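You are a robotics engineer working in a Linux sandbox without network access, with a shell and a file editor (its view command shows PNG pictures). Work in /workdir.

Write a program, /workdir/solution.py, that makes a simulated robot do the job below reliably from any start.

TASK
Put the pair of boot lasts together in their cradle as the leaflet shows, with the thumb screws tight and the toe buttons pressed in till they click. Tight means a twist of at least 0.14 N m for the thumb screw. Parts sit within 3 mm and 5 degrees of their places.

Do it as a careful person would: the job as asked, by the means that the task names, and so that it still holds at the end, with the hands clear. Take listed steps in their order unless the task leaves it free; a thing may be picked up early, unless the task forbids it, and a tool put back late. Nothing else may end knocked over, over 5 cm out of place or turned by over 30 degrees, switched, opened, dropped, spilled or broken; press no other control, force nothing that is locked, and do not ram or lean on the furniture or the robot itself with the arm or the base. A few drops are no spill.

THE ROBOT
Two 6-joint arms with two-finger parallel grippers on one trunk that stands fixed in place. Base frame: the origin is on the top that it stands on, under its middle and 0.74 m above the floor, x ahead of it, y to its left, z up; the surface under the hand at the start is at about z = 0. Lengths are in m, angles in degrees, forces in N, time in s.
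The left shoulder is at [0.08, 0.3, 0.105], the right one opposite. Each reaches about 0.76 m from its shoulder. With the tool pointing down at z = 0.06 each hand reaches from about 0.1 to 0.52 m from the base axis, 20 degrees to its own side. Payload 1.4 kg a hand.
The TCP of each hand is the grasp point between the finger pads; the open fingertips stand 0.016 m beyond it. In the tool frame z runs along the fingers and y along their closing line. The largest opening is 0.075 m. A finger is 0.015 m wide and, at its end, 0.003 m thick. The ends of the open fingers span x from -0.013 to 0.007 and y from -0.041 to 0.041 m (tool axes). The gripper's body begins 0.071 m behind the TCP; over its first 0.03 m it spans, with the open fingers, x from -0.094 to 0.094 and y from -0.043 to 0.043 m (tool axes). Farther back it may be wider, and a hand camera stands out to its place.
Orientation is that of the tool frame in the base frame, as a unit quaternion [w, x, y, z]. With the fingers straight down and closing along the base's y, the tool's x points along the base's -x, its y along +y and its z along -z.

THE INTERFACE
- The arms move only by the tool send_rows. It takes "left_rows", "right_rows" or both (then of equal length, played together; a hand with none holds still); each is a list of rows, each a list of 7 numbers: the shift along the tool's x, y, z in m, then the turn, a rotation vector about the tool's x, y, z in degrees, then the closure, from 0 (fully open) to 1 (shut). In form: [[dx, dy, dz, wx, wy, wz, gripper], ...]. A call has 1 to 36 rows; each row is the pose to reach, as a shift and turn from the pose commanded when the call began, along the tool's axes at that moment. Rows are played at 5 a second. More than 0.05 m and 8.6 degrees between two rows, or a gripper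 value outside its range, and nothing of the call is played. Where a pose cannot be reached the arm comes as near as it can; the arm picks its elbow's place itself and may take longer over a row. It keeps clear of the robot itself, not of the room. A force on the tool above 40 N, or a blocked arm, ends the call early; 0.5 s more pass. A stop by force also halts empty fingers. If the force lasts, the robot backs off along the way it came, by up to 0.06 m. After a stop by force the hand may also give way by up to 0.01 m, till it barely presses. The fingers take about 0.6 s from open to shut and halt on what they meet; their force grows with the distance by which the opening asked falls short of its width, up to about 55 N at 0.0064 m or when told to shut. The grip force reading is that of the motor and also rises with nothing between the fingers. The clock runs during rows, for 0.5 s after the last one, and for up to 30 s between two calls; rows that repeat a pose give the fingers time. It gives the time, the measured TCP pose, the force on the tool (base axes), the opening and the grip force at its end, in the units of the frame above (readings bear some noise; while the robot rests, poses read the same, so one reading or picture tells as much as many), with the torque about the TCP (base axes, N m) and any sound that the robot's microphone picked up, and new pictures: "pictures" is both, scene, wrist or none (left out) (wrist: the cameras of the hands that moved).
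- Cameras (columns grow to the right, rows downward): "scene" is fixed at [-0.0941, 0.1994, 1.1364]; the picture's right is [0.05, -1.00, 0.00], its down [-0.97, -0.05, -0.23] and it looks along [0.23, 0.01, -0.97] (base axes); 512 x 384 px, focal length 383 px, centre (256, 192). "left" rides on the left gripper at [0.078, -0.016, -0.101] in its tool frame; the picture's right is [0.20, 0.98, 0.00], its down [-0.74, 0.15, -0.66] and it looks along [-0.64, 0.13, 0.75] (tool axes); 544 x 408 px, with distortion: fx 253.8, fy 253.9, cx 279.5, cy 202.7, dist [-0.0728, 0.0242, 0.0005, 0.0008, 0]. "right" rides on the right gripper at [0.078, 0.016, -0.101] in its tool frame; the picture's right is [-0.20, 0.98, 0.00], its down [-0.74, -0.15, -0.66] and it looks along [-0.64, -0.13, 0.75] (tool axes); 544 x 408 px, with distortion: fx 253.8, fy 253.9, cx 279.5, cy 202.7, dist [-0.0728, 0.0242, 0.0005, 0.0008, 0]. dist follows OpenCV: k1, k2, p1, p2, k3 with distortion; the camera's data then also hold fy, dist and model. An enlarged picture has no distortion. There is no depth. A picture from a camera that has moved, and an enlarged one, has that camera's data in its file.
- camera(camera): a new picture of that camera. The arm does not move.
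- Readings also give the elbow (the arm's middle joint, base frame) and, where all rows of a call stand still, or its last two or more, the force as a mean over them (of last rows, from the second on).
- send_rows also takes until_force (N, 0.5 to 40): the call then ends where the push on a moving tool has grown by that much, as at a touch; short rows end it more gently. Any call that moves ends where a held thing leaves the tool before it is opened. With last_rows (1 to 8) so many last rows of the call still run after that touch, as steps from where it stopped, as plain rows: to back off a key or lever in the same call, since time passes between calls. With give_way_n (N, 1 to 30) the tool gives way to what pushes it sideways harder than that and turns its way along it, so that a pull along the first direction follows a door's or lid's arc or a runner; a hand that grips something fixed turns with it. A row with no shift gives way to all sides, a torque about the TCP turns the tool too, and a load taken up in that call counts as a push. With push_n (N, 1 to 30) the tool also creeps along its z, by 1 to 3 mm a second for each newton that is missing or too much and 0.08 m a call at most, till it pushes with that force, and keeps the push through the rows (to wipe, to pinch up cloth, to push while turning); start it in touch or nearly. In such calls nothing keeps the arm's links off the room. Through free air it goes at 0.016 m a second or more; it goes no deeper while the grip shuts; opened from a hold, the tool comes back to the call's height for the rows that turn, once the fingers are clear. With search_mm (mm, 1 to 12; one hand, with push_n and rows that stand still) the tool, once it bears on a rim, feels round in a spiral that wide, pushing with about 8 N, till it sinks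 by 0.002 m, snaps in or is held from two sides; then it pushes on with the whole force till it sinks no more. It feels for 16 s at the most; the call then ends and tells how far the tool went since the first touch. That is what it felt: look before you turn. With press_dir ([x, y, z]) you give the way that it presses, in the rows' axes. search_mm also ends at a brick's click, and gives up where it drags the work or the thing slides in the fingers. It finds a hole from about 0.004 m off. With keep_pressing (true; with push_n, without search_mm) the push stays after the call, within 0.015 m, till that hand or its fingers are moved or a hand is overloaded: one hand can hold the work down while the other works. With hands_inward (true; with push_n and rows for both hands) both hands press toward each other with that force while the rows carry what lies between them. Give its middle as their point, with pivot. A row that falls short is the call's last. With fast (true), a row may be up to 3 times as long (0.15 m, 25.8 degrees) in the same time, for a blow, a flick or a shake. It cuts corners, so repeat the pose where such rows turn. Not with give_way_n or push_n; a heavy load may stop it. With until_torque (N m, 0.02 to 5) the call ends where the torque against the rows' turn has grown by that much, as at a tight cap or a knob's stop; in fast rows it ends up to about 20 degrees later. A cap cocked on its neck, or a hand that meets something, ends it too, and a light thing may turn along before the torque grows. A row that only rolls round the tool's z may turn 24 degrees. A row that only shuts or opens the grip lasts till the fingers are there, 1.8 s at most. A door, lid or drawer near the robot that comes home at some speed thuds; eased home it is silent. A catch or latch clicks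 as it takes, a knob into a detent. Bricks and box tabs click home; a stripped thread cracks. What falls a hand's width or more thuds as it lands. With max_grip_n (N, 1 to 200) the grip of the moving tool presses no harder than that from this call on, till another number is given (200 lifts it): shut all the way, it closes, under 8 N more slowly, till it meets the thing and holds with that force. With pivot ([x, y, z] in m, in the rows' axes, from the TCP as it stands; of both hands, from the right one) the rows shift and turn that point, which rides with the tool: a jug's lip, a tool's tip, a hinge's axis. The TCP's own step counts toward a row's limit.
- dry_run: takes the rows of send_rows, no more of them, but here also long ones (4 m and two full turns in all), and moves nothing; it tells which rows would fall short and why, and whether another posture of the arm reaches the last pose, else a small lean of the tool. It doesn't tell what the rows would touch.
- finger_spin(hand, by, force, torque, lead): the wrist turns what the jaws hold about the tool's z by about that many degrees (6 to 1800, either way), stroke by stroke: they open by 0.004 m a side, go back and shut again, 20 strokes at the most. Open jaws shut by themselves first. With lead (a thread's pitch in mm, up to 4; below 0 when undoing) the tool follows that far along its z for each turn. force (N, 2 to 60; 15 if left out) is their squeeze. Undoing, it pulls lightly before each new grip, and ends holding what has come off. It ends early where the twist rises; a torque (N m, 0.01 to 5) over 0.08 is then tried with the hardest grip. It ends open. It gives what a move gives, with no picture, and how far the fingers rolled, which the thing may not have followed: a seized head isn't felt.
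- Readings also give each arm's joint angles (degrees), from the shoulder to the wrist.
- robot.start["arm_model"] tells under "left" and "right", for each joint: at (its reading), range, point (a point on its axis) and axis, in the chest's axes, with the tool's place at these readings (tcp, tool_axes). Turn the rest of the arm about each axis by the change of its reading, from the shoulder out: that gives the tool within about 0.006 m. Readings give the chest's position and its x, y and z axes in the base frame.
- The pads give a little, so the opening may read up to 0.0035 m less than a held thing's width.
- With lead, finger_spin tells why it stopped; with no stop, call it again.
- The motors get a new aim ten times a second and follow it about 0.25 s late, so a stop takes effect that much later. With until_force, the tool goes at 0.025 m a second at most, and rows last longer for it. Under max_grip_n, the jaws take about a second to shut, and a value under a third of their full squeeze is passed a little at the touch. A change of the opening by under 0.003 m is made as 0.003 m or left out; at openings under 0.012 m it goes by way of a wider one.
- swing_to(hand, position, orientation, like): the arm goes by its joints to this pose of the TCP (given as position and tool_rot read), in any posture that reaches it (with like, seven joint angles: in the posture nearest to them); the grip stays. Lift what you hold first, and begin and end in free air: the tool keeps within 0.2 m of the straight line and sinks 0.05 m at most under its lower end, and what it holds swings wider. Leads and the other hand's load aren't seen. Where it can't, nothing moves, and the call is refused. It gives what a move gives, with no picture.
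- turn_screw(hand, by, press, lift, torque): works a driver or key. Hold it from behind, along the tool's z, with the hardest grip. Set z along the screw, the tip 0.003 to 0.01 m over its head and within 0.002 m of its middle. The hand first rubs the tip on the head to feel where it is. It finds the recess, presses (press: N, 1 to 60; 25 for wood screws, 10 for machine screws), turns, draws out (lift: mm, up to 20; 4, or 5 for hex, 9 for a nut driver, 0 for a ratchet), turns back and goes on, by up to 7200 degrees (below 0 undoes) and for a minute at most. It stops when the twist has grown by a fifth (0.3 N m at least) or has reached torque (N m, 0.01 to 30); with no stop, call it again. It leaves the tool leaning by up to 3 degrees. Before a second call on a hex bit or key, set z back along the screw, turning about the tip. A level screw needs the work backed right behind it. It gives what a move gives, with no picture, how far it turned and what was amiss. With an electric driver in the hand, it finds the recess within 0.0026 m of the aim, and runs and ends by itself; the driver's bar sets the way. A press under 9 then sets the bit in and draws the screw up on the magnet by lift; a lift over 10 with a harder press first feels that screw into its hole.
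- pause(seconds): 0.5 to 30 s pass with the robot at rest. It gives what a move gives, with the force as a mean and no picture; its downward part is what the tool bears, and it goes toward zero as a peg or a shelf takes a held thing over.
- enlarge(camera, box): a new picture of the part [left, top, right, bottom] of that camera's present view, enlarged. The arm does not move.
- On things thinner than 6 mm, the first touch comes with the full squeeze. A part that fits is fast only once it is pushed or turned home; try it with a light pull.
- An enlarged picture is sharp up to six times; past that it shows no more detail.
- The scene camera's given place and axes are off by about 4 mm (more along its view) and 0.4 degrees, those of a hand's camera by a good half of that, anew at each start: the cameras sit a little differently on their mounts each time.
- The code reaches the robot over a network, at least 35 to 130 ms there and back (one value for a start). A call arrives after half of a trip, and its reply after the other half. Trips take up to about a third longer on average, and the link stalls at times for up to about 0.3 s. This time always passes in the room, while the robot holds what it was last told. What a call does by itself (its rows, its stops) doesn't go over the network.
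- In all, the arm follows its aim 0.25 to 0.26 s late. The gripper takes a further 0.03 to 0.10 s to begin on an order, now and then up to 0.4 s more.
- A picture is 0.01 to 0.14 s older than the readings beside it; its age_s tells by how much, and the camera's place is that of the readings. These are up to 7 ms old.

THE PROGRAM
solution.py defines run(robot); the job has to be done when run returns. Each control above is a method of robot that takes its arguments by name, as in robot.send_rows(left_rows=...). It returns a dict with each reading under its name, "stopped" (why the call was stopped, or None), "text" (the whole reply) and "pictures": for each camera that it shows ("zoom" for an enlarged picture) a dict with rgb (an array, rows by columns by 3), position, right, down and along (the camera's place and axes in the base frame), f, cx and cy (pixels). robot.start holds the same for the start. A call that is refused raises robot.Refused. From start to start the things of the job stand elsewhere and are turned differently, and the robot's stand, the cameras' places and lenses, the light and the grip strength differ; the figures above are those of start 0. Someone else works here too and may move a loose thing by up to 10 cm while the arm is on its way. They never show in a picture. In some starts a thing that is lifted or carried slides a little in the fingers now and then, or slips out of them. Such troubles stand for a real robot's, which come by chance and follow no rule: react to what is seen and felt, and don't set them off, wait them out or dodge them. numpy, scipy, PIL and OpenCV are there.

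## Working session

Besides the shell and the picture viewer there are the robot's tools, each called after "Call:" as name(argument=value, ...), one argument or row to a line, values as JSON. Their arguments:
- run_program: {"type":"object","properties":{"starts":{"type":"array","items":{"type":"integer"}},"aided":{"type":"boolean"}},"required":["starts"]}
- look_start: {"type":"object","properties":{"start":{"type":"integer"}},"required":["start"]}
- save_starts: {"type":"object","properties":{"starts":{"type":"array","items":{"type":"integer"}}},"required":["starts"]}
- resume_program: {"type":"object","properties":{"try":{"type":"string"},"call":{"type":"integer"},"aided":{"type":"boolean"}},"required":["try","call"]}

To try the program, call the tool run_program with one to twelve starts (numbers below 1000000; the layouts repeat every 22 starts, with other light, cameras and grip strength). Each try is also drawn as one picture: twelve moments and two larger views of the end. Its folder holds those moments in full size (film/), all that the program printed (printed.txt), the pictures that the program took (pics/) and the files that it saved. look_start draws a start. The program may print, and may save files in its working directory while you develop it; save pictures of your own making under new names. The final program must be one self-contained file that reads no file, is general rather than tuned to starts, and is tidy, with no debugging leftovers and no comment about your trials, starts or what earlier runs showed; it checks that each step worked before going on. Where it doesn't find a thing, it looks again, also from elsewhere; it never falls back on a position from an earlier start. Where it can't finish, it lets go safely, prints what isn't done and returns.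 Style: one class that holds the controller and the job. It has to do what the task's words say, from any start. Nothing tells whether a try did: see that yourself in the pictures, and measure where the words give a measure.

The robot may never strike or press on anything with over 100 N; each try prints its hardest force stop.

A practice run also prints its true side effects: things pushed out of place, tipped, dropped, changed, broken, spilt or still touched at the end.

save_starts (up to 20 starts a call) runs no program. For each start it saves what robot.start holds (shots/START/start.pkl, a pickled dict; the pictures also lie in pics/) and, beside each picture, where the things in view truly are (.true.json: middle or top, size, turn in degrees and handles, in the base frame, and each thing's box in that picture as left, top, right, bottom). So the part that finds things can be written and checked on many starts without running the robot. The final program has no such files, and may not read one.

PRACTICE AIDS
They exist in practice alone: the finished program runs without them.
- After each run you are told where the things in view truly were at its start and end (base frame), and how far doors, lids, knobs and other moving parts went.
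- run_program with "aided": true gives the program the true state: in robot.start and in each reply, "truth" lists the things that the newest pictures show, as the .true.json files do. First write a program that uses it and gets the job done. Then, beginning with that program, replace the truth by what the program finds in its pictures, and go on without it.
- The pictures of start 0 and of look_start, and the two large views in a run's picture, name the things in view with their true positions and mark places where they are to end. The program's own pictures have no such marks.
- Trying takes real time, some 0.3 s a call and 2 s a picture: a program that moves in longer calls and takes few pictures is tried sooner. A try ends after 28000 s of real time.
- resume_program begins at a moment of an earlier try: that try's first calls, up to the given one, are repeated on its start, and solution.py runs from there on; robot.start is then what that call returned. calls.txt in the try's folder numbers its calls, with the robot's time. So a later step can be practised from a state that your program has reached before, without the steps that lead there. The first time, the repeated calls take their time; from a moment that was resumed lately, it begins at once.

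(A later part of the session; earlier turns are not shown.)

```bash
cd /workdir; cat src/c_vision.py src/c_wgrasp.py
```

```text
# ----------------------------------------------------------------------------------------------------- vision

# The cells of the maps of the table, and the heights at which room is mapped and blocks are sought.
CELL = 8 * MM
CELLS = np.stack(np.meshgrid(np.arange(-0.12, 0.72, CELL), np.arange(-0.75, 0.9, CELL), 0, indexing='ij'), -1)[:, :, 0]
PLACES = CELLS[6:-10:3, ::3].reshape(-1, 3)
ROOM_LEVELS = np.array([2, 14, 26, 38, 50]) * MM
BLOCK_LEVELS = np.array([8, 28, 55, 82]) * MM


def layers(heights):
    return CELLS + np.multiply.outer(heights, [0, 0, 1])[:, None, None]


def cells_under(points):
    cells = np.round((points[..., :2] - CELLS[0, 0, :2]) / CELL).clip(0, np.array(CELLS.shape[:2]) - 1)
    return tuple(np.moveaxis(cells.astype(int), -1, 0))


def footprint(points):
    """The cells under these points and next to them."""
    mask = np.zeros(CELLS.shape[:2], np.uint8)
    mask[cells_under(points)] = 1
    return cv2.dilate(mask, np.ones((3, 3))) > 0


def make_view(picture):
    """An undistorted picture with its edge features and its reported camera pose."""
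    rgb = picture['rgb']
    centre = np.array([picture['cx'], picture['cy']]) - 0.5
    if 'dist' in picture:
        bent, straight = (np.array([[picture['f'], 0, centre[0]], [0, fy, centre[1]], [0, 0, 1]])
                          for fy in (picture['fy'], picture['f']))
        maps = cv2.initUndistortRectifyMap(bent, np.array(picture['dist'], float), None, straight,
                                           rgb.shape[1::-1], cv2.CV_32FC1)
        rgb = cv2.remap(rgb, *maps, cv2.INTER_CUBIC, borderMode=cv2.BORDER_REPLICATE)
    axes = Rotation.from_matrix(np.c_[picture['right'], picture['down'], picture['along']]).as_matrix()
    return Record(rgb=cv2.GaussianBlur(rgb, (0, 0), 0.7), focal=picture['f'], centre=centre, tints={},
                  size=np.array(rgb.shape[1::-1]), reported=pose(axes, picture['position']))


def project(view, points):
    """Pixels of points in the camera's frame; those behind the camera fall far outside."""
    depth = points[..., 2:]
    return np.where(depth > 0.02, view.focal * points[..., :2] / np.maximum(depth, 0.02) + view.centre, -1e4)


def in_picture(view, pixels, border=3):
    return np.all((pixels >= border) & (pixels < view.size - 1 - border), -1)


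def sample(image, pixels):
    """Image values at pixels (rows x columns x 2)."""
    return cv2.remap(image, pixels.astype(np.float32), None, cv2.INTER_LINEAR, borderMode=cv2.BORDER_REPLICATE)


def ramp(values, zero, one):
    return np.clip((values - zero) / (one - zero), 0, 1)


def shades(view):
    """Logarithms of red over green and of blue over green, which depend little on shadow, and of the brightness."""
    logs = np.log(view.rgb.astype(np.float32) + 8)
    return np.stack([logs[..., 0] - logs[..., 1], logs[..., 2] - logs[..., 1], logs[..., 1]], -1)


def tint(view, name):
    """How well each pixel fits a material's colour, from 0 to 255; colours are judged against the table's."""
    if name not in view.tints:
        red, blue, light = np.moveaxis(shades(view) - np.float32(view.source.table), -1, 0)
        rules = {'table': lambda: ramp(np.hypot(red, 0.85 * blue), 0.06, 0.04) * ramp(light, -1.1, -0.9),
                 'green': lambda: ramp(red, -0.05, -0.15) * ramp(blue, -0.1, -0.3),
                 'brown': lambda: ramp(red, 0.05, 0.1) * ramp(red, 0.4, 0.3) * ramp(abs(blue + 0.08), 0.25, 0.17),
                 'red': lambda: ramp(red, 0.35, 0.5) * ramp(blue + 0.25 * red, -0.05, 0.1),
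                 'blue': lambda: ramp(blue - red, 0.4, 0.6),
                 'brass': lambda: ramp(blue, -0.3, -0.55) * ramp(red, -0.02, 0.08) * ramp(red, 0.6, 0.45),
                 'pale': lambda: ramp(blue, -0.02, 0.04) * ramp(light, -0.5, -0.3),
                 'steel': lambda: np.ones_like(red),
                 'hollow': lambda: ramp(cv2.morphologyEx(light, cv2.MORPH_BLACKHAT, np.ones((27, 27))), 0.45, 0.75)}
        view.tints[name] = np.round(255 * rules[name]()).astype(np.uint8)
    return view.tints[name]


def ground(view):
    """How well each pixel fits the table or the cradle."""
    return np.maximum(tint(view, 'table'), tint(view, 'brown'))


def silhouette(view, triangles):
    """The pixels that triangles in the camera's frame cover."""
    mask = np.zeros(view.size[::-1], np.uint8)
    for corners in np.round(project(view, triangles[triangles[..., 2].min(1) > 0.021])).astype(np.int32):
        cv2.fillConvexPoly(mask, corners, 255)
    return mask


def seen_at(view, image, points):
    """Values from 0 to 1 that an image of the view has at points of the room; 0 outside it."""
    pixels = project(view, apply(inverse(view.camera), points.reshape(-1, 3)))
    columns, rows = np.round(pixels).clip(0, view.size - 1).astype(int).T
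    return (in_picture(view, pixels, 1) * image[rows, columns] / np.float32(255)).reshape(points.shape[:-1])


def at_height(view, pixel, height):
    """Where the ray through a pixel comes down to a height; far off if it doesn't."""
    ray = view.camera[:3, :3] @ np.r_[(pixel - view.centre) / view.focal, 1]
    return view.camera[:3, 3] + ray * (view.camera[2, 3] - height) / max(-ray[2], 0.01)


def best_matches(maps, weights, points, yaws):
    """Match a template, given by points with x, y and the number of a map, to maps of the table.

    Yields the places where it matches, best first; for each a list of scores and poses over the yaws, best first.
    """
    scores, half = [], int(norm(points[:, :2]).max() / CELL) + 2
    for yaw in yaws:
        cells = np.round(points[:, :2] @ turn(Z, yaw)[:2, :2].T / CELL).astype(int) + half
        kernels = np.zeros((len(maps), 2 * half + 1, 2 * half + 1), np.float32)
        np.add.at(kernels, (points[:, 2].astype(int), *cells.T), weights)
        scores.append(sum(cv2.filter2D(layer, -1, kernel, borderType=cv2.BORDER_CONSTANT)
                          for layer, kernel in zip(maps, kernels) if kernel.any()))
    scores, cells = np.reshape(scores, (len(yaws), -1)), CELLS.reshape(-1, 3)
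    for _ in range(4):
        distances = norm(cells - cells[scores.max(0).argmax()])
        near = np.flatnonzero(distances < 0.04)
        best = near[scores[:, near].argmax(1)]
        yield sorted([(row[i], shift(*cells[i]) @ turn(Z, yaw)) for row, i, yaw in zip(scores, best, yaws)],
                     key=lambda match: -match[0])
        scores[:, distances < 0.07] = -1


def block_template(shape):
    """Points within a block at each of BLOCK_LEVELS, and points just outside it, with their weights."""
    points, weights, step = [], [], CELL / 2
    places = grid(*[np.arange(-0.1, 0.1, step)] * 2)
    for level, height in enumerate(BLOCK_LEVELS):
        solid_there = shape.points[shape.points[:, 2] > height, :2]
        distance = cKDTree(np.r_[solid_there, [[9, 9]]]).query(places)[0]
        below = cKDTree(shape.points[:, :2]).query(places)[0]
        inside, outside = distance < 2.5 * MM, (distance > 7 * MM) & (below < 0.015)
        points.append(np.c_[places, np.full(len(places), level)][inside | outside])
        weights.append(np.where(inside, 1, -0.5)[inside | outside])
    weights = np.concatenate(weights)
    return weights / weights.clip(0).sum(), np.concatenate(points)


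def hidden(points, triangles, slack=1.2 * MM):
    """Which points the triangles hide; both are in the camera's frame."""
    normals = np.cross(triangles[:, 1] - triangles[:, 0], triangles[:, 2] - triangles[:, 0])
    offsets = np.sum(normals * triangles[:, 0], 1)
    facing = offsets < -1e-12
    triangles, normals, offsets = triangles[facing], normals[facing], offsets[facing]
    rays = unit(points).astype(np.float32)
    within = np.ones((len(points), len(triangles)), bool)
    for corner in range(3):
        within &= rays @ unit(np.cross(triangles[:, corner], triangles[:, corner - 2])).T.astype(np.float32) < 1e-5
    ray, face = np.nonzero(within)
    distance = offsets[face] / np.minimum(np.sum(rays[ray] * normals[face], 1), -1e-20)
    out = np.zeros(len(points), bool)
    out[ray[distance < norm(points[ray]) - slack]] = True
    return out


def cradle_edges(shape, eye, focal):
    """The cradle's rims, and the feet of those walls that show wide enough."""
    to_eye = eye - shape.upper[:, 0]
    ahead = np.sum(shape.outward * to_eye, 1)
    width = focal * ahead * (shape.upper[:, 0, 2] - shape.lower[:, 0, 2]) / norm(to_eye) ** 2
    outer = np.arange(len(width)) < 4
    return np.r_[shape.upper[(width < 0) | (width > 3)], shape.lower[(width > 3) | (outer & (width >= 0))]]


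def outline(view, thing, place, blockers):
    """Points on the edges that a thing shows at this place in the camera's frame, and the edges' directions."""
    shape, eye = thing.shape, inverse(place)[:3, 3]
    if thing.kind == 'cradle':
        edges = cradle_edges(shape, eye, view.focal)
        lift = np.zeros((len(edges), 3))
    else:
        facing = np.sum(shape.between * (eye - shape.smooth.mean(1))[:, None], -1) > 0
        rim = facing[:, 0] != facing[:, 1]
        edges = np.r_[shape.sharp, shape.smooth[rim]]
        lift = np.r_[np.zeros((len(shape.sharp), 3)), shape.between[rim].sum(1) * 0.1 * MM]
    ends = apply(place, edges)
    lengths = np.minimum(view.focal * norm(np.cross(unit(ends[:, 0]), unit(ends[:, 1]))), 1000)
    total = np.cumsum(lengths)
    marks = np.arange(0.5, total[-1], np.clip(total[-1] / 700, 2, 7))
    edge = np.searchsorted(total, marks)
    directions = edges[edge, 1] - edges[edge, 0]
    points = edges[edge, 1] - directions * ((total[edge] - marks) / lengths[edge])[:, None]
    seen = apply(place, points + lift[edge])
    shown = in_picture(view, project(view, seen))
    shown[shown] = ~hidden(seen[shown], np.r_[apply(place, shape.triangles), blockers])
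    return points[shown], unit(directions[shown])


def edge_geometry(view, place, points, directions):
    """Pixels of edge points, the edges' normals in the picture, and how a twist moves the edges along them."""
    seen = apply(place, points)
    pixels = project(view, seen)
    normals = unit(project(view, seen + 1e-4 * directions @ place[:3, :3].T) - pixels)[:, ::-1] * [1, -1]
    slopes = view.focal / seen[:, 2:] * np.c_[normals, -np.sum(normals * seen[:, :2], 1) / seen[:, 2]]
    return pixels, normals, np.c_[slopes, np.cross(seen, slopes)]


def edge_strength(view, thing, points, pixels, normals, reach):
    """Contrast along each normal, and how far the thing's colour borders on it."""
    across = pixels[:, None] + np.arange(-reach - 2, reach + 3)[:, None] * normals[:, None]
    along = normals[:, None, ::-1] * [1, -1]
    red, green, blue = np.moveaxis(sum(sample(view.rgb, across + k * along) / 3.0 for k in (-1.3, 0, 1.3)), -1, 0)
    features = np.stack([(red + green + blue) / 3, 2 * (green - red), 1.2 * (green - blue)], -1)
    light = cv2.blur(features[..., 0], (9, 1))[:, 2:-2] + 15
    colour = sample(tint(view, thing.colour), across) / 255
    colour = np.maximum(colour[:, :-4], colour[:, 4:])
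    if thing.kind == 'screw':
        colour[points[:, 2] < -6.5 * MM] = 1
    return norm(features[:, 3:-1] - features[:, 1:-3]) / light, 0.25 + 0.75 * colour


DRAWS = np.r_[np.zeros((1, 6)), np.random.default_rng(0).normal(size=(1200, 6))]
FEWEST_EDGE_POINTS = 16


def search_edges(view, thing, place, doubt, blockers):
    """The place within the doubt that puts most of the outline on edges, found from coarse to fine."""
    limit = np.inf
    for _ in range(5):
        points, directions = outline(view, thing, place, blockers)
        if len(points) < FEWEST_EDGE_POINTS:
            break
        step = 1 + len(points) // 220
        points, directions = points[::step], directions[::step]
        pixels, normals, motion = edge_geometry(view, place, points, directions)
        narrowed = np.linalg.inv(np.linalg.inv(doubt) + motion.T @ motion / len(points) / limit ** 2)
        twists = DRAWS @ np.linalg.cholesky((narrowed + narrowed.T) / 2).T
        offsets = motion @ twists.T
        scatter = offsets.std()
        if scatter < 1:
            break
        reach = int(min(3 * scatter + 3, 90))
        contrast, colour = edge_strength(view, thing, points, pixels, normals, reach)
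        scores = (np.minimum(contrast / 0.2, 1) * colour).astype(np.float32)
        scores = cv2.dilate(scores, np.ones((1, 1 + 2 * int(scatter / 6)), np.uint8))
        scores = cv2.GaussianBlur(scores, (0, 1), max(0.7, scatter / 6))
        scores -= scores.mean(1, keepdims=True)
        scores[:, [0, -1]] = 0
        columns = np.clip(np.round(offsets).astype(int) + reach, 0, 2 * reach)
        place = from_twist(twists[np.take_along_axis(scores, columns, 1).sum(0).argmax()]) @ place
        limit = scatter / 4.5
    return place


def fit_edges(view, thing, expected, doubt, blockers):
    """Fit a thing's outline to the picture, near the place expected in the camera's frame.

    Gives the place, what the edges tell about a twist of it (information and pull), and the share that matched.
    """
    place = search_edges(view, thing, expected, doubt, blockers)
    prior = np.linalg.inv(doubt)
    for widening in (2.5, 1.4, 1):
        points, directions = outline(view, thing, place, blockers)
        if len(points) < FEWEST_EDGE_POINTS:
            return None
        pixels, normals, motion = edge_geometry(view, place, points, directions)
        tolerance = max(0.8, 0.3 * MM * view.focal / np.median(apply(place, points)[:, 2]))
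        reach = int(2 * tolerance * widening + 2)
        contrast, colour = edge_strength(view, thing, points, pixels, normals, reach)
        before, middle, after = contrast[:, :-2], contrast[:, 1:-1], contrast[:, 2:]
        steps = np.arange(1 - reach, reach)
        worth = (middle >= before) * (middle > after) * ramp(middle, 0.02, 0.11) * colour[:, 1:-1]
        best = np.arange(len(points)), np.argmax(worth * middle ** 0.3 * np.exp(-2 * (steps / reach) ** 2), 1)
        fraction = np.clip((before - after)[best] / np.minimum(2 * (before - 2 * middle + after)[best], -1e-6), -1, 1)
        targets = pixels + (steps[best[1]] + fraction)[:, None] * normals
        for _ in range(4):
            pixels, _, motion = edge_geometry(view, place, points, directions)
            errors = np.sum((targets - pixels) * normals, 1)
            matched = worth[best] / (1 + (errors / (1.5 * tolerance * widening)) ** 2) ** 2
            weighted = motion.T * matched / (2.5 * tolerance ** 2)
            information, pull = weighted @ motion, weighted @ errors
            twist = np.linalg.solve(information + prior, pull + prior @ to_twist(expected @ inverse(place)))
            place, pull = from_twist(twist) @ place, pull - information @ twist
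    return Record(place=place, information=information, pull=pull, share=matched.mean(), count=len(points),
                  points=points, matched=matched)


# ------------------------------------------------------------------------------------------ grasps and fits

# For each kind of part, in millimetres. 'by' and 'toward' name a thing and a distance from the heel: these give the
# seat its place and its heading. 'approach' leads, in the seat's frame, to where the part is aimed, and 'stages'
# lead on to where it is let go; there it may stay 'slack' too high. 'depth' is how far it goes in, 'proud' how
# far it stands out till it is fastened, 'height' where it lies on the table and 'back' where the hand is clear of it.
HANDLING = {
    'fore': Record(by=('cradle', 220), toward=('cradle', 126), approach=((-1.5, 0, 45), (-1.5, 0, 11)),
                   stages=((-1.5, 0, 3), (1.5, 0, -2)), slack=2.5, depth=7, proud=0, height=0, back=55),
    'heel': Record(by=('fore', 126), toward=('cradle', 20), approach=((0, 0, 78), (0, 0, 53)),
                   stages=((0, 0, 43), (0, 0, 28), (0, 0, 11), (0, 0, -2)), slack=2.5, depth=49, proud=0, height=0,
                   back=75),
    'instep': Record(by=('fore', 153), toward=('heel', SCREW_HOLE), approach=((12, 0, 58), (6, 0, 17), (1, 0, 15)),
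                     stages=((-1, 0, 13), (-0.5, 0, 5), (0, 0, -2)), slack=2.5, depth=10, proud=0, height=0, back=55),
    'screw': Record(by=('instep', SCREW_HOLE), toward=('instep', 0), approach=((0, 0, 80), (0, 0, 57)),
                    stages=((0, 0, 47), (0, 0, 36), (0, 0, 24)), slack=2.5, depth=53, proud=5, height=11.5, back=45),
    'thimble': Record(by=('heel', BORE), toward=('heel', 0), approach=((0, 0, 60), (0, 0, 38)),
                      stages=((0, 0, 28), (0, 0, 19), (0, 0, 10)), slack=2.5, depth=34, proud=0, height=38, back=45),
    'button': Record(by=('fore', SOCKET), toward=('fore', 0), approach=((0, 0, 40), (0, 0, 13)),
                     stages=((0, 0, -1.5),), slack=4, depth=7, proud=0, height=7, back=45)}

# Ways to hold a part: its width between the fingers and their opening, in millimetres. For a turned part also the
# height on its axis where they close, and by how many degrees they are turned from across it to along it.
# Only the first way seats a part; the others fetch it from awkward places.
HOLDS = {'fore': ((26, 42), (26, 35)), 'heel': ((54, 75), (54, 68)), 'instep': ((54, 72), (54, 66)),
         'screw': ((22, 34, 0, 0), (22, 27.5, 0, 0), (6, 14, -16, 0), (6, 14, -28, 0)),
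         'thimble': ((21, 33, 0, 0), (21, 26.5, 0, 0)),
         'button': ((14, 24, 2, 0), (14, 19.5, 0, 0), (19, 27, -3.5, 90), (19, 27, -3.5, -90))}
LIFT = 45

# Where the blocks are pinched (distance from the heel, height), and where on the pads a turned part is held
# (tool x and z); each with how much it is disliked.
PINCHES = {'fore': ((117, 19, 0), (117, 27, 0.6), (117, 34, 1.5)), 'heel': ((70, 48, 0), (70, 62, 0.7), (70, 78, 1.5)),
           'instep': ((112, 66, 0), (112, 71, 0.4), (112, 78, 1.2))}
PAD_SPOTS = ((0, 7, 0), (0, 10, 0.3), (1, 12, 0.8), (1.5, 14, 1.5))


def block_grasps(part):
    """Across a block's flanks or its tenon, and as a last resort by its dowel."""
    def place(along, across, height):
        return shift(*np.subtract((along, across * part.side, height), ORIGINS[part.kind]) * MM)

    for along, height, dislike in PINCHES[part.kind]:
        middle = np.mean([flank(along, side, height - 8)[0, 1] for side in (1, -1)]) * (part.kind != 'fore')
        for heading, tilt, roll in grid((0, 180), np.arange(-60, 46, 7.5), [0] if part.kind == 'fore' else (0, -11, 11)):
            yield (place(along, middle, height) @ turn(Z, heading) @ turn(X, roll) @ DOWN @ turn(Y, tilt)
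                   @ shift(0, 0, -8 * MM), dislike + (tilt / 30) ** 2 + (roll / 7) ** 2)
    for heading, tilt in grid(np.arange(0, 360, 15), (-15, 0, 15)) if part.kind == 'fore' else []:
        yield place(*DOWEL, DECK + 5) @ turn(Z, heading) @ DOWN @ turn(Y, tilt) @ shift(-1.5 * MM, 0, -12.5 * MM), 6


def hold_of(part, width, opening, height=0, twist=0):
    """A way to hold a part, with the tool poses in its frame that keep the open hand clear, and their dislikes."""
    found = block_grasps(part) if part.kind in BLOCKS else [
        (shift(0, 0, height * MM) @ turn(X, twist) @ DOWN @ turn(Y, tilt) @ shift(-x * MM, 0, -z * MM), dislike)
        for tilt in np.arange(-180, 180, 7.5) for x, z, dislike in PAD_SPOTS]
    grasps, dislikes = map(np.array, zip(*found))
    spheres = hand_spheres(0, opening * MM)
    centres = apply(grasps[:, None] @ shift(0, 0, np.arange(0, -0.05, -0.01)), spheres[:, :3])
    gaps = cKDTree(part.shape.points).query(centres)[0] - spheres[:, 3]
    clear = (gaps - 0.06 * norm(spheres[:, :3] - [0, 0, 0.016]).clip(0, 0.05)).min((1, 2)) > 0
    return Record(width=width, opening=opening, back=HANDLING[part.kind].back, across=twist == 0,
                  grasps=grasps[clear], dislikes=dislikes[clear])


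def spins_of(part, places, step):
    """For each place of a part the poses that it can't be told from, beginning with one whose y is level."""
    if part.kind in BLOCKS:
        return places[:, None]
    first = np.degrees(np.arctan2(places[:, 2, 1], places[:, 2, 0]))
    return places[:, None] @ turn(Z, first[:, None] + np.arange(0, 360, step))


def attitudes_of(part):
    """How a part may be turned as it goes into its seat, and how much each way is disliked; a button may lean."""
    spins, leans = grid([0] if part.kind in BLOCKS else np.arange(0, 360, 15),
                        (0, -7.5, 7.5) if part.kind == 'button' else [0]).T
    tip = shift(0, 0, part.shape.points[:, 2].min())
    return tip @ turn(Z, spins) @ turn(Y, leans) @ inverse(tip), np.abs(leans) / 6


def blindness(part, grasps):
    """How badly the hand's camera would show where a held screw's tip is."""
    sideways = np.degrees(np.arccos(unit(apply(grasps, camera_mount(1)[None, :3, 3])[:, 0])[:, 2]))
    return 4 * (part.kind == 'screw') * (ramp(sideways, 27, 12) + ramp(sideways, 65, 90))
```

```bash
cd /workdir; cat src/d_state.py src/e_motion.py
```

```text
# ------------------------------------------------------------------------------------------------- the robot's job

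COLOURS = {'cradle': 'brown', 'heel': 'green', 'fore': 'green', 'instep': 'green', 'screw': 'brass',
           'thimble': 'steel', 'button': None}

# Small parts: the tint that gives one away, if not its own colour, and that patch's area; how far the origin lies
# above the patch; the tilts at which the part can rest, with the patch's height. Lengths are in millimetres.
CLUES = {'screw': (None, 330), 'thimble': ('hollow', 65), 'button': (None, 200)}
PATCH_SHIFTS = {'screw': 0, 'thimble': -4, 'button': 2}
RESTS = {'screw': ((82, 11), (180, 6), (0, 62)), 'thimble': ((0, 42),), 'button': ((90, 7), (180, 8), (0, 11))}

# The twist that a screw is given (N m), its thread's pitch (mm) and the forces tried on a button (N).
TWIST, PITCH, PUSHES = 0.25, 1.0, (14, 22, 30)
EMPTY = 0.003
LEAFLET_SLOPE = 1.46
SAFE_HEIGHT = 0.11
PARKED = {'left': np.array([0., -10, 60, 70, 90, 0]), 'right': np.array([20., -10, 60, 70, 90, 0])}

# What is unknown of an arm, with standard deviations: for each joint its offset, its give under one N m, its play
# and a part that drifts as the arm moves; then the twists by which its foot and its camera's seat are off.
OFFSET, GIVE, PLAY, DRIFT, FOOT, SEAT = (slice(6 * i, 6 * i + 6) for i in range(6))
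DRIFT_SIZE = np.array([0.12, 0.06, 0.07, 0.1, 0.12, 0.12])
ARM_DOUBT = np.r_[1, 1, 1, 2.5, 2.5, 3, 0.01, 0.1, 0.1, 0.6, 0.6, 0.01, [0.08] * 6, DRIFT_SIZE,
                  np.sqrt(np.diag(spread((1, 1, 2.5), (0.4, 0.6, 0.01)))), np.sqrt(np.diag(spread(2, 0.25)))]
USUAL_ERRORS = np.where(np.arange(36) == PLAY.start, -0.12, 0)

# By how many degrees a joint's command has to lead before the joint slips.
STICKING = 0.3

# How many degrees an arm keeps from postures in which it has failed.
SHUNNED = 8

# How far the hand goes, roughly, for one degree of each joint.
JOINT_LEVERS = np.array([0.4, 0.4, 0.35, 0.25, 0.2, 0.13]) * DEGREE


class LastAssembler:
    """Drives the two arms and puts the lasts together."""

    def __init__(self, robot):
        self.robot = robot
        self.random = np.random.default_rng(0)
        self.doubt = np.zeros((0, 0))
        self.scene = Record(name='scene', errors=np.zeros(6), sightings=0,
                            slot=self.new_slot(np.diag(spread(8, 0.4))))
        self.arms = [Record(name=name, side=side, errors=USUAL_ERRORS.copy(), slot=self.new_slot(ARM_DOUBT ** 2),
                            q=None, sense=np.zeros(6), command=None, sag=np.zeros(6), grip=0.0, opening=FULL_OPENING,
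                            held=None, hold=None, barred=[], sightings=0) for name, side in SIDES.items()]
        self.busy = self.arms[0]
        self.cradle = self.new_thing('cradle', 'cradle', 0)
        self.parts = [self.new_thing(f'{name} {kind}', kind, side) for kind in ORIGINS for name, side in SIDES.items()]
        for part in self.parts:
            part.holds = [hold_of(part, *sizes) for sizes in HOLDS[part.kind]]
        for source in self.arms + [self.scene]:
            source.table, source.samples = np.array([0.06, -0.18, 4.9]), []
        self.stand = stand_points()
        self.clear = np.zeros((len(ROOM_LEVELS), *CELLS.shape[:2]), bool)
        self.no_leaflet = np.zeros(CELLS.shape[1], bool)
        self.wall, self.far, self.clutter, self.daring = 0.41, 0.4, None, 0.0
        self.views, self.unmapped, self.dismissed = [], [], []
        self.unsearched = np.ones(len(PLACES))
        self.note(robot.start)

    def new_slot(self, variances):
        """Room in the filter for some more unknowns."""
        size = len(self.doubt)
        self.doubt = np.diag(np.r_[np.diag(self.doubt), variances])
        return np.arange(size, len(self.doubt))

    def new_thing(self, name, kind, side):
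        return Record(name=name, kind=kind, side=side, pose=None, last_seen=None, holder=None, seated=False, done=False,
                      shape=cradle_shape() if kind == 'cradle' else part_shape(kind, side),
                      colour=COLOURS[kind] or ('red' if side > 0 else 'blue'), slot=self.new_slot(np.ones(6)))

    # ------------------------------------------------------------------------------- what is where

    def known(self):
        return [thing for thing in [self.cradle] + self.parts if thing.pose is not None]

    def world_pose(self, thing):
        return thing.pose if thing.holder is None else self.tool(thing.holder) @ thing.pose

    def misreading(self, arm, q, sense):
        """By how much the joints truly stand off their readings."""
        errors = arm.errors
        return errors[OFFSET] + errors[GIVE] * weight_torques(arm.side, q) + errors[PLAY] * sense + errors[DRIFT]

    def true_posture(self, arm):
        return arm.q + self.misreading(arm, arm.q, arm.sense)

    def foot(self, arm):
        return shift(*shoulder(arm.side)) @ from_twist(arm.errors[FOOT]) @ shift(*-shoulder(arm.side))

    def tool(self, arm, postures=None):
        """Where the tool truly is, now or in the given true postures."""
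        return tool_pose(arm.side, self.true_posture(arm) if postures is None else postures, self.foot(arm))

    def postures(self, arm, tools):
        return posture(arm.side, inverse(self.foot(arm)) @ tools)

    def mount(self, arm):
        return camera_mount(arm.side) @ from_twist(arm.errors[SEAT])

    def note(self, reply):
        """Take in the readings of a reply; the drifting errors are forgotten as the arms move."""
        for arm in self.arms:
            q = np.delete(np.array(reply[f'{arm.name}_joint angles'], float), 2)
            arm.opening = max(0.0, reply[f'{arm.name}_opening'])
            if arm.q is not None and np.abs(q - arm.q).max() > 0.05:
                moved = q - arm.q
                arm.sense = np.clip(arm.sense + 5 * moved, -1, 1)
                kept = np.exp(-0.1 - norm(moved) / 30 - np.abs(moved) / 15)
                slot = arm.slot[DRIFT]
                arm.errors[DRIFT] *= kept
                self.doubt[slot] *= kept[:, None]
                self.doubt[:, slot] *= kept
                self.doubt[slot, slot] += (1 - kept ** 2) * DRIFT_SIZE ** 2
            arm.q = q
        return reply

    def put(self, thing, place, lengths, angles, holder=None):
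        """Start a thing's estimate anew; its doubts are in millimetres and degrees along its parent's axes."""
        thing.pose, thing.holder = place, holder
        self.doubt[thing.slot] = 0
        self.doubt[:, thing.slot] = 0
        self.loosen(thing, lengths, angles)

    def loosen(self, thing, lengths, angles):
        axes = twist_map(pose(thing.pose[:3, :3].T))
        axes[5] *= 0.001 if thing.kind in PROFILES else 1
        self.doubt[np.ix_(thing.slot, thing.slot)] += axes @ spread(lengths, angles) @ axes.T

    def view_of(self, source, picture):
        view = make_view(picture)
        view.source, view.gripper = source, np.zeros((0, 3, 3))
        if source is not self.scene:
            view.q = posture(source.side, view.reported @ inverse(camera_mount(source.side)))
            view.q = view.q if np.abs(view.q - source.q).max() < 0.6 else source.q
            view.sense, source.q = source.sense, view.q
            view.gripper = apply(inverse(self.mount(source)), gripper_triangles(source.opening))
        view.camera = self.camera_of(view)[0]
        view.open = cv2.erode(255 - silhouette(view, view.gripper), np.ones((7, 7)))
        return view

    def camera_of(self, view):
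        """Where the camera truly was, and how the filter's unknowns twist it in its own frame."""
        source, effect = view.source, np.zeros((6, len(self.doubt)))
        effect[:, source.slot[-6:]] = np.eye(6)
        if source is self.scene:
            return view.reported @ from_twist(source.errors), effect
        frames = links(source.side, view.q + self.misreading(source, view.q, view.sense), self.foot(source))
        camera = frames[-1] @ self.mount(source)
        points, axes = joint_lines(source.side, frames)
        joints = twist_map(inverse(camera)) @ np.c_[np.cross(points, axes), axes].T * DEGREE
        for block, factor in ((OFFSET, 1), (GIVE, weight_torques(source.side, view.q)), (PLAY, view.sense), (DRIFT, 1)):
            effect[:, source.slot[block]] = joints * factor
        effect[:, source.slot[FOOT]] = twist_map(inverse(camera) @ self.foot(source) @ shift(*shoulder(source.side)))
        return camera, effect

    def aim_doubt(self, view):
        """By how many degrees the camera may have pointed elsewhere."""
        view.camera, effect = self.camera_of(view)
        return np.sqrt(np.trace(effect[3:] @ self.doubt @ effect[3:].T)) / DEGREE

    def expect(self, view, thing):
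        """A thing's place in the camera's frame, and how the filter's unknowns twist it."""
        camera, effect = self.camera_of(view)
        if thing.holder is view.source:
            place = inverse(self.mount(thing.holder)) @ thing.pose
            effect[:, thing.holder.slot[:-6]] = 0
        else:
            place = inverse(camera) @ self.world_pose(thing)
        effect[:, thing.slot] = -twist_map(place)
        return place, -effect

    def blockers(self, view, thing, place):
        """Triangles, in the camera's frame, of whatever may stand between the camera and a thing."""
        toward, extent = place[:3, 3], norm(thing.shape.sparse).max()
        triangles = [view.gripper]
        for other in self.known():
            if other is not thing and other is not self.cradle:
                there = inverse(view.camera) @ self.world_pose(other)
                nearest = toward * np.clip(there[:3, 3] @ toward / (toward @ toward), 0, 1)
                if norm(there[:3, 3] - nearest) < extent + norm(other.shape.sparse).max():
                    triangles.append(apply(there, other.shape.triangles))
        return np.concatenate(triangles)

    def absorb(self, view, thing, fit):
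        """Kalman update from a fitted outline, iterated because the first corrections are large."""
        own = twist_map(fit.place)
        pixel = norm(fit.place[:3, 3]) / view.focal
        blur = 0.3 * pixel / np.sqrt(np.var(fit.points, 0).sum())
        flaws = own @ spread(0.1 + 0.1 * pixel / MM, 0.06 + blur / DEGREE * np.array(
            [1, 1, 1e3 if thing.kind in PROFILES else 0.5])) @ own.T
        if thing.kind == 'button':
            top = twist_map(fit.place @ shift(0, 0, 4.5 * MM))
            flaws += top @ spread(0, 10) @ top.T
        scaling = 0.3 * blur if thing.kind == 'cradle' else blur + 0.05 * (thing.kind in PROFILES)
        flaws[:3, :3] += np.outer(fit.place[:3, 3], fit.place[:3, 3]) * scaling ** 2
        softening = np.linalg.inv(np.eye(6) + fit.information @ flaws)
        information, pull = softening @ fit.information, softening @ fit.pull
        done = np.zeros(len(self.doubt))
        for _ in range(3):
            place, effect = self.expect(view, thing)
            cross = self.doubt @ effect.T
            gain = cross @ np.linalg.inv(np.eye(6) + information @ effect @ cross)
            step = gain @ (information @ (to_twist(fit.place @ inverse(place)) + effect @ done) + pull) - done
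            done += step
            for source in self.arms + [self.scene]:
                source.errors += step[source.slot]
            for other in self.known():
                other.pose = other.pose @ from_twist(step[other.slot])
            if np.abs(step).max() < 0.2:
                break
        self.doubt -= gain @ information @ cross.T
        self.doubt = (self.doubt + self.doubt.T) / 2
        view.camera = self.camera_of(view)[0]

    def measure(self, view, thing, lengths=0.5, angles=0.4):
        """Fit a thing in a view, allowing that much beyond the filter's doubt; None if too little of it shows."""
        place, effect = self.expect(view, thing)
        if not in_picture(view, project(view, apply(place, thing.shape.sparse))).any():
            return None
        own = twist_map(place)
        doubt = 1.5 * effect @ self.doubt @ effect.T + own @ spread(lengths, angles) @ own.T
        return fit_edges(view, thing, place, doubt, self.blockers(view, thing, place))

    def try_at(self, view, thing, place, lengths, angles):
        """Fit a thing's shape near a supposed place in the room, whatever is known of the thing itself."""
        camera, effect = self.camera_of(view)
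        local, own = inverse(camera) @ place, twist_map(inverse(camera) @ pose(position=place[:3, 3]))
        doubt = effect @ self.doubt @ effect.T + own @ spread(lengths, angles) @ own.T
        return fit_edges(view, thing, local, doubt, self.blockers(view, thing, local))

    # ------------------------------------------------------------------------------- room to move

    def arm_spheres(self, arm, postures, in_hand):
        """Centres and radii of spheres given in the tool frame, followed by those of the arm's links."""
        frames = links(arm.side, postures, self.foot(arm))
        groups = {6: in_hand, **ARM_SPHERES}
        return (np.concatenate([apply(frames[link], spheres[:, :3]) for link, spheres in groups.items()], -2),
                np.concatenate([spheres[:, 3] for spheres in groups.values()]))

    def other(self, arm):
        return self.arms[arm is self.arms[0]]

    def standing_points(self, without=None):
        """Points on the robot's stand and on the known things that no hand holds."""
        return np.concatenate([self.stand] + [apply(thing.pose, thing.shape.points) for thing in self.known()
                                              if thing.holder is None and thing is not without])

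    def room(self, arm, without=None, floor=0.0, parked=False):
        """Everything that an arm has to keep clear of, with the other arm as it stands or as it will be parked."""
        other = self.other(arm)
        q = PARKED[other.name] if parked else self.true_posture(other)
        spheres = np.r_[np.column_stack(self.arm_spheres(other, q, self.carried(other))),
                        [(*shoulder(other.side)[:2], z, 0.043) for z in (0.05, 0.1, 0.15, 0.19)]]
        clouds = [self.standing_points(without), self.clutter_points(),
                  sphere_points(spheres[spheres[:, 3] > 9 * MM] + [0, 0, 0, 0.018])]
        return Record(tree=cKDTree(np.concatenate(clouds), balanced_tree=False), floor=floor)

    def gaps(self, arm, postures, room, in_hand):
        """Free distance round each sphere of hand and arm, for each of a stack of true postures."""
        centres, radii = self.arm_spheres(arm, postures, in_hand)
        free = np.minimum(room.tree.query(centres, distance_upper_bound=0.085, eps=0.1)[0], 0.085)
        free = np.minimum(free, centres[..., 2] - np.maximum(room.floor, self.support(centres)))
        free = np.minimum(free, self.wall - centres[..., 1])
        upper_arm, hand = links(arm.side, postures, self.foot(arm))[1], slice(len(in_hand))
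        local = apply(inverse(upper_arm), centres[..., hand, :])
        local[..., 2] -= np.clip(local[..., 2], 0, 0.264)
        free[..., hand] = np.minimum(free[..., hand], norm(local) - 0.04)
        return free - radii

    def within_limits(self, arm, postures):
        """Degrees that true postures have to spare; negative out of reach, close above the shoulder or if barred."""
        q = postures - arm.errors[OFFSET]
        upper, lower, hand = np.moveaxis(np.cumsum(q[..., 1:4], -1) * DEGREE, -1, 0)
        ahead = 0.02 + 0.264 * np.sin(upper) + 0.245 * np.sin(lower) - 0.06 * np.cos(lower) + 0.074 * np.sin(hand)
        spare = np.nan_to_num(np.minimum(np.minimum(q - LOWEST, HIGHEST - q).min(-1), (ahead - 0.06) * 300), nan=-99)
        if arm.barred:
            spare = np.minimum(spare, cKDTree(arm.barred).query(np.nan_to_num(postures))[0] - SHUNNED)
        return spare

    def leaned(self, arm, tools):
        """A stack of tool poses, each leaning outward as far as the arm needs to reach it well."""
        axes = unit(np.cross(tools[:, :3, 3] - shoulder(arm.side), [0, 0, 1]))
        tools, spare = tools.copy(), self.within_limits(arm, self.postures(arm, tools))
        for _ in range(3):
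            short = np.flatnonzero(spare < 8)
            if len(short):
                tried = pose(Rotation.from_rotvec(axes[short] * 5 * DEGREE).as_matrix() @ tools[short, :3, :3],
                             tools[short, :3, 3])
                gained = self.within_limits(arm, self.postures(arm, tried))
                better = gained >= spare[short]
                tools[short[better]], spare[short[better]] = tried[better], gained[better]
        return tools

    def carried(self, arm, opening=None):
        """Spheres of the hand and of what it holds."""
        spheres = hand_spheres(arm.side, arm.opening if opening is None else opening)
        if arm.held is None:
            return spheres
        points = apply(arm.held.pose, thin(arm.held.shape.points, 0.016 if arm.held.kind in BLOCKS else 0.008))
        return np.r_[spheres, np.c_[points, np.full(len(points), 3 * MM)]]

    def free_way(self, arm, start, end, room, in_hand, margin):
        """Whether the straight way in joint space keeps the margin, or no less than its two ends do."""
        shares = np.linspace(0, 1, 3 + int(np.abs(end - start) @ JOINT_LEVERS / 0.03))
        postures = start + np.outer(shares, end - start)
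        spare = self.within_limits(arm, postures)
        if spare.min() < min(0, spare[0], spare[-1]):
            return False
        gaps = self.gaps(arm, postures, room, in_hand)
        travel = shares[:, None] * (np.abs(end - start) @ JOINT_LEVERS)
        needed = np.minimum(gaps[0] + 0.1 * travel, gaps[-1] + 0.1 * travel[::-1]) - 3 * MM
        return bool(np.all(gaps >= np.minimum(margin, needed)))

    def route(self, arm, goal, room, in_hand, margin):
        """Postures from the present one to the goal by a short free way, or None."""
        start = self.true_posture(arm)
        if self.free_way(arm, start, goal, room, in_hand, margin):
            return [start, goal]
        scales = self.random.uniform(0.15, 1, (900, 1))
        stops = start + self.random.random((900, 1)) * (goal - start)
        stops += scales * (self.random.normal(size=(900, 6)) * [12, 14, 14, 18, 12, 25] + [0, -14, -14, 0, 0, 0])
        stops = stops[self.within_limits(arm, stops) > 2]
        stops = stops[self.gaps(arm, stops, room, in_hand).min(1) > margin + 5 * MM]
        outward, inward = (np.abs(stops - end) @ JOINT_LEVERS for end in (start, goal))
        firsts, lasts = [], []
        for stop in stops[np.argsort(outward + inward)[:90]]:
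            first, last = (self.free_way(arm, end, stop, room, in_hand, margin) for end in (start, goal))
            if first and last:
                return [start, stop, goal]
            for a, b in [(stop, b) for b in lasts[:3] if first] + [(a, stop) for a in firsts[:3] if last]:
                if self.free_way(arm, a, b, room, in_hand, margin):
                    return [start, a, b, goal]
            firsts += [stop] * first
            lasts += [stop] * last
        return None

    # ------------------------------------------------------------------------------- moving

    def resync(self, arm):
        """Make the commanded pose known again, by commanding the pose that the arm reads."""
        arm.command = tool_pose(arm.side, np.clip(arm.q + arm.sag, LOWEST + 0.5, HIGHEST - 0.5))
        x, y, z, w = Rotation.from_matrix(arm.command[:3, :3]).as_quat().tolist()
        try:
            self.note(self.robot.swing_to(hand=arm.name, position=arm.command[:3, 3].tolist(),
                                          orientation=[w, x, y, z], like=np.insert(arm.q, 2, 0).tolist()))
        except self.robot.Refused:
            self.log('resync refused')

    def rows(self, arm, commands):
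        twists = to_twist(inverse(arm.command) @ commands)
        rows = np.c_[twists[:, :3], twists[:, 3:] / DEGREE, np.full(len(twists), arm.grip)]
        return {f'{arm.name}_rows': rows.tolist()}

    def send(self, arm, commands, **options):
        """Play commanded tool poses as rows; gives the last reply, with 'complete' false if it ended early."""
        for first in range(0, len(commands), 36):
            rows = self.rows(arm, commands[first:first + 36])
            reply = self.note(self.robot.send_rows(**rows, pictures='none', **options))
            reply['complete'] = not reply['stopped'] and 'out of reach' not in reply['text']
            if not reply['complete']:
                arm.command = tool_pose(arm.side, arm.q + arm.sag)
                break
            arm.command = commands[first:first + 36][-1]
        return reply

    def commands_for(self, arm, postures):
        """Tool poses to command so that the arm truly passes through these postures, and the last readings due."""
        lead, sense, leads, senses = np.zeros(6), arm.sense, [], []
        for step in np.diff(postures, axis=0, prepend=self.true_posture(arm)[None]):
            lead, sense = np.clip(lead + 6 * step, -1, 1), np.clip(sense + 5 * step, -1, 1)
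            leads.append(lead)
            senses.append(sense)
        readings = postures - self.misreading(arm, postures, np.array(senses))
        aims = np.clip(readings + arm.sag + STICKING * np.array(leads), LOWEST + 0.3, HIGHEST - 0.3)
        return tool_pose(arm.side, aims), readings[-1]

    def paced(self, commands, speed):
        """Rows along a finely sampled way that start and end gently; speed is in metres a second."""
        steps = to_twist(inverse(commands[:-1]) @ commands[1:])
        rows = np.maximum(norm(steps[:, :3]) / (speed / 5), norm(steps[:, 3:]) / (min(8, 2 + 30 * speed) * DEGREE))
        rows = np.r_[0, np.cumsum(rows + 1e-9)]
        count = int(np.ceil(rows[-1] + min(1.3, rows[-1])))
        pace = np.minimum(1, 0.55 * np.minimum(np.arange(count) + 1, count - np.arange(count) - 0.2))
        where = np.interp(np.cumsum(pace) / pace.sum() * rows[-1], rows, np.arange(len(rows)))
        before = np.minimum(where.astype(int), len(steps) - 1)
        return commands[before] @ from_twist(steps[before] * (where - before)[:, None])

    def follow(self, arm, legs, speed, learn=1.0, **options):
        """Move along legs of finely sampled true postures, and learn that share of the arm's sag at the end."""
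        commands, due = self.commands_for(arm, np.concatenate(legs))
        rows, last = [], arm.command
        for leg in np.split(commands, np.cumsum([len(leg) for leg in legs[:-1]], dtype=int)):
            miss = to_twist(inverse(leg[0]) @ last)
            rows.append(self.paced(leg @ from_twist(np.outer(np.linspace(1, 0, len(leg)), miss)), speed))
            last = rows[-1][-1]
        reply = self.send(arm, np.concatenate(rows + [last[None]]), **options)
        self.log('~', learn, due - arm.q, (self.tool(arm)[:3, 3] - self.tool(arm, legs[-1][-1])[:3, 3]) / MM, legs[-1][-1] - legs[0][0])
        if reply['complete']:
            arm.sag = np.clip(arm.sag + learn * (due - arm.q), -6, 6)
        else:
            self.resync(arm)
        return reply

    def steer(self, arm, goals, speed=0.05, learn=0.6, **options):
        """Move the tool straight through one or more poses; false if they are out of reach or the arm is stopped."""
        tools = np.r_[self.tool(arm)[None], np.reshape(goals, (-1, 4, 4))]
        legs = [self.postures(arm, blend(a, b, np.linspace(0, 1, 12))) for a, b in zip(tools, tools[1:])]
        if np.isnan(legs).any():
            return False
        return self.follow(arm, legs, speed, learn, **options)['complete']

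    def permitted(self, arm, postures):
        """Whether the robot would let an arm go this way, once it is clear of where it is; if not, bar what it won't."""
        postures = postures[np.linspace(0, len(postures) - 1, 37).astype(int)[1:]]
        text = self.robot.dry_run(**self.rows(arm, self.commands_for(arm, postures)[0]))['text']
        short = [int(row) - 1 for row in re.findall(r'\d+', text.partition('(')[0])]
        short = [row for count, row in enumerate(short) if row != count or row > 8]
        arm.barred += list(postures[short])
        if short:
            self.log('barred', arm.name, postures[short[0]], len(short), text.partition('(')[2][:70])
        return not short

    def travel(self, arm, goal, room=None, speed=0.22):
        """Go to a true posture through free air; false if there is no way or the arm was stopped."""
        room, in_hand = room or self.room(arm), self.carried(arm, max(arm.opening, FULL_OPENING * (1 - arm.grip)))
        for margin in (0.022, 0.022, 0.012, 0.012, 0.006):
            stops = self.route(arm, goal, room, in_hand, margin) if self.within_limits(arm, goal) > 0 else None
            legs = stops and [np.linspace(a, b, 40) for a, b in zip(stops, stops[1:])]
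            if legs and self.permitted(arm, np.concatenate(legs)):
                reply = self.follow(arm, legs, speed, 0.85)
                if not reply['complete'] and 'left the tool' not in (reply['stopped'] or ''):
                    self.back_off(arm, np.concatenate(legs))
                return reply['complete']
        return False

    def back_off(self, arm, postures):
        """After a stop on a way, bar what lies just ahead and go a little way back."""
        along = np.cumsum(norm(np.diff(postures, axis=0, prepend=postures[:1])))
        here = along[norm(postures - self.true_posture(arm)).argmin()]
        arm.barred.append(postures[np.abs(along - here - 3).argmin()])
        self.follow(arm, [np.linspace(self.true_posture(arm), postures[np.abs(along - here + 8).argmin()], 12)], 0.08, 0)

    def set_opening(self, arm, opening):
        grip = 1 - min(opening / FULL_OPENING, 1)
        if abs(grip - arm.grip) > 0.01:
            arm.grip = grip
            self.send(arm, np.stack([arm.command] * 3))

    def park(self, arm):
        """Lift an arm out of the way of the other one and of the fixed camera."""
        for _ in range(3):
            if np.abs(self.true_posture(arm) - PARKED[arm.name]).max() < 8 or self.travel(arm, PARKED[arm.name]):
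                return
            arm.barred = [q for q in arm.barred if norm(q - PARKED[arm.name]) > 2 * SHUNNED]
            self.withdraw(arm, up=LIFT)

    def wake(self, arm):
        """Shut the fingers and rise from the pose in which the arm was left."""
        self.resync(arm)
        arm.grip = 1.0
        self.follow(arm, [np.linspace(self.true_posture(arm), PARKED[arm.name], 40)], 0.2)
```

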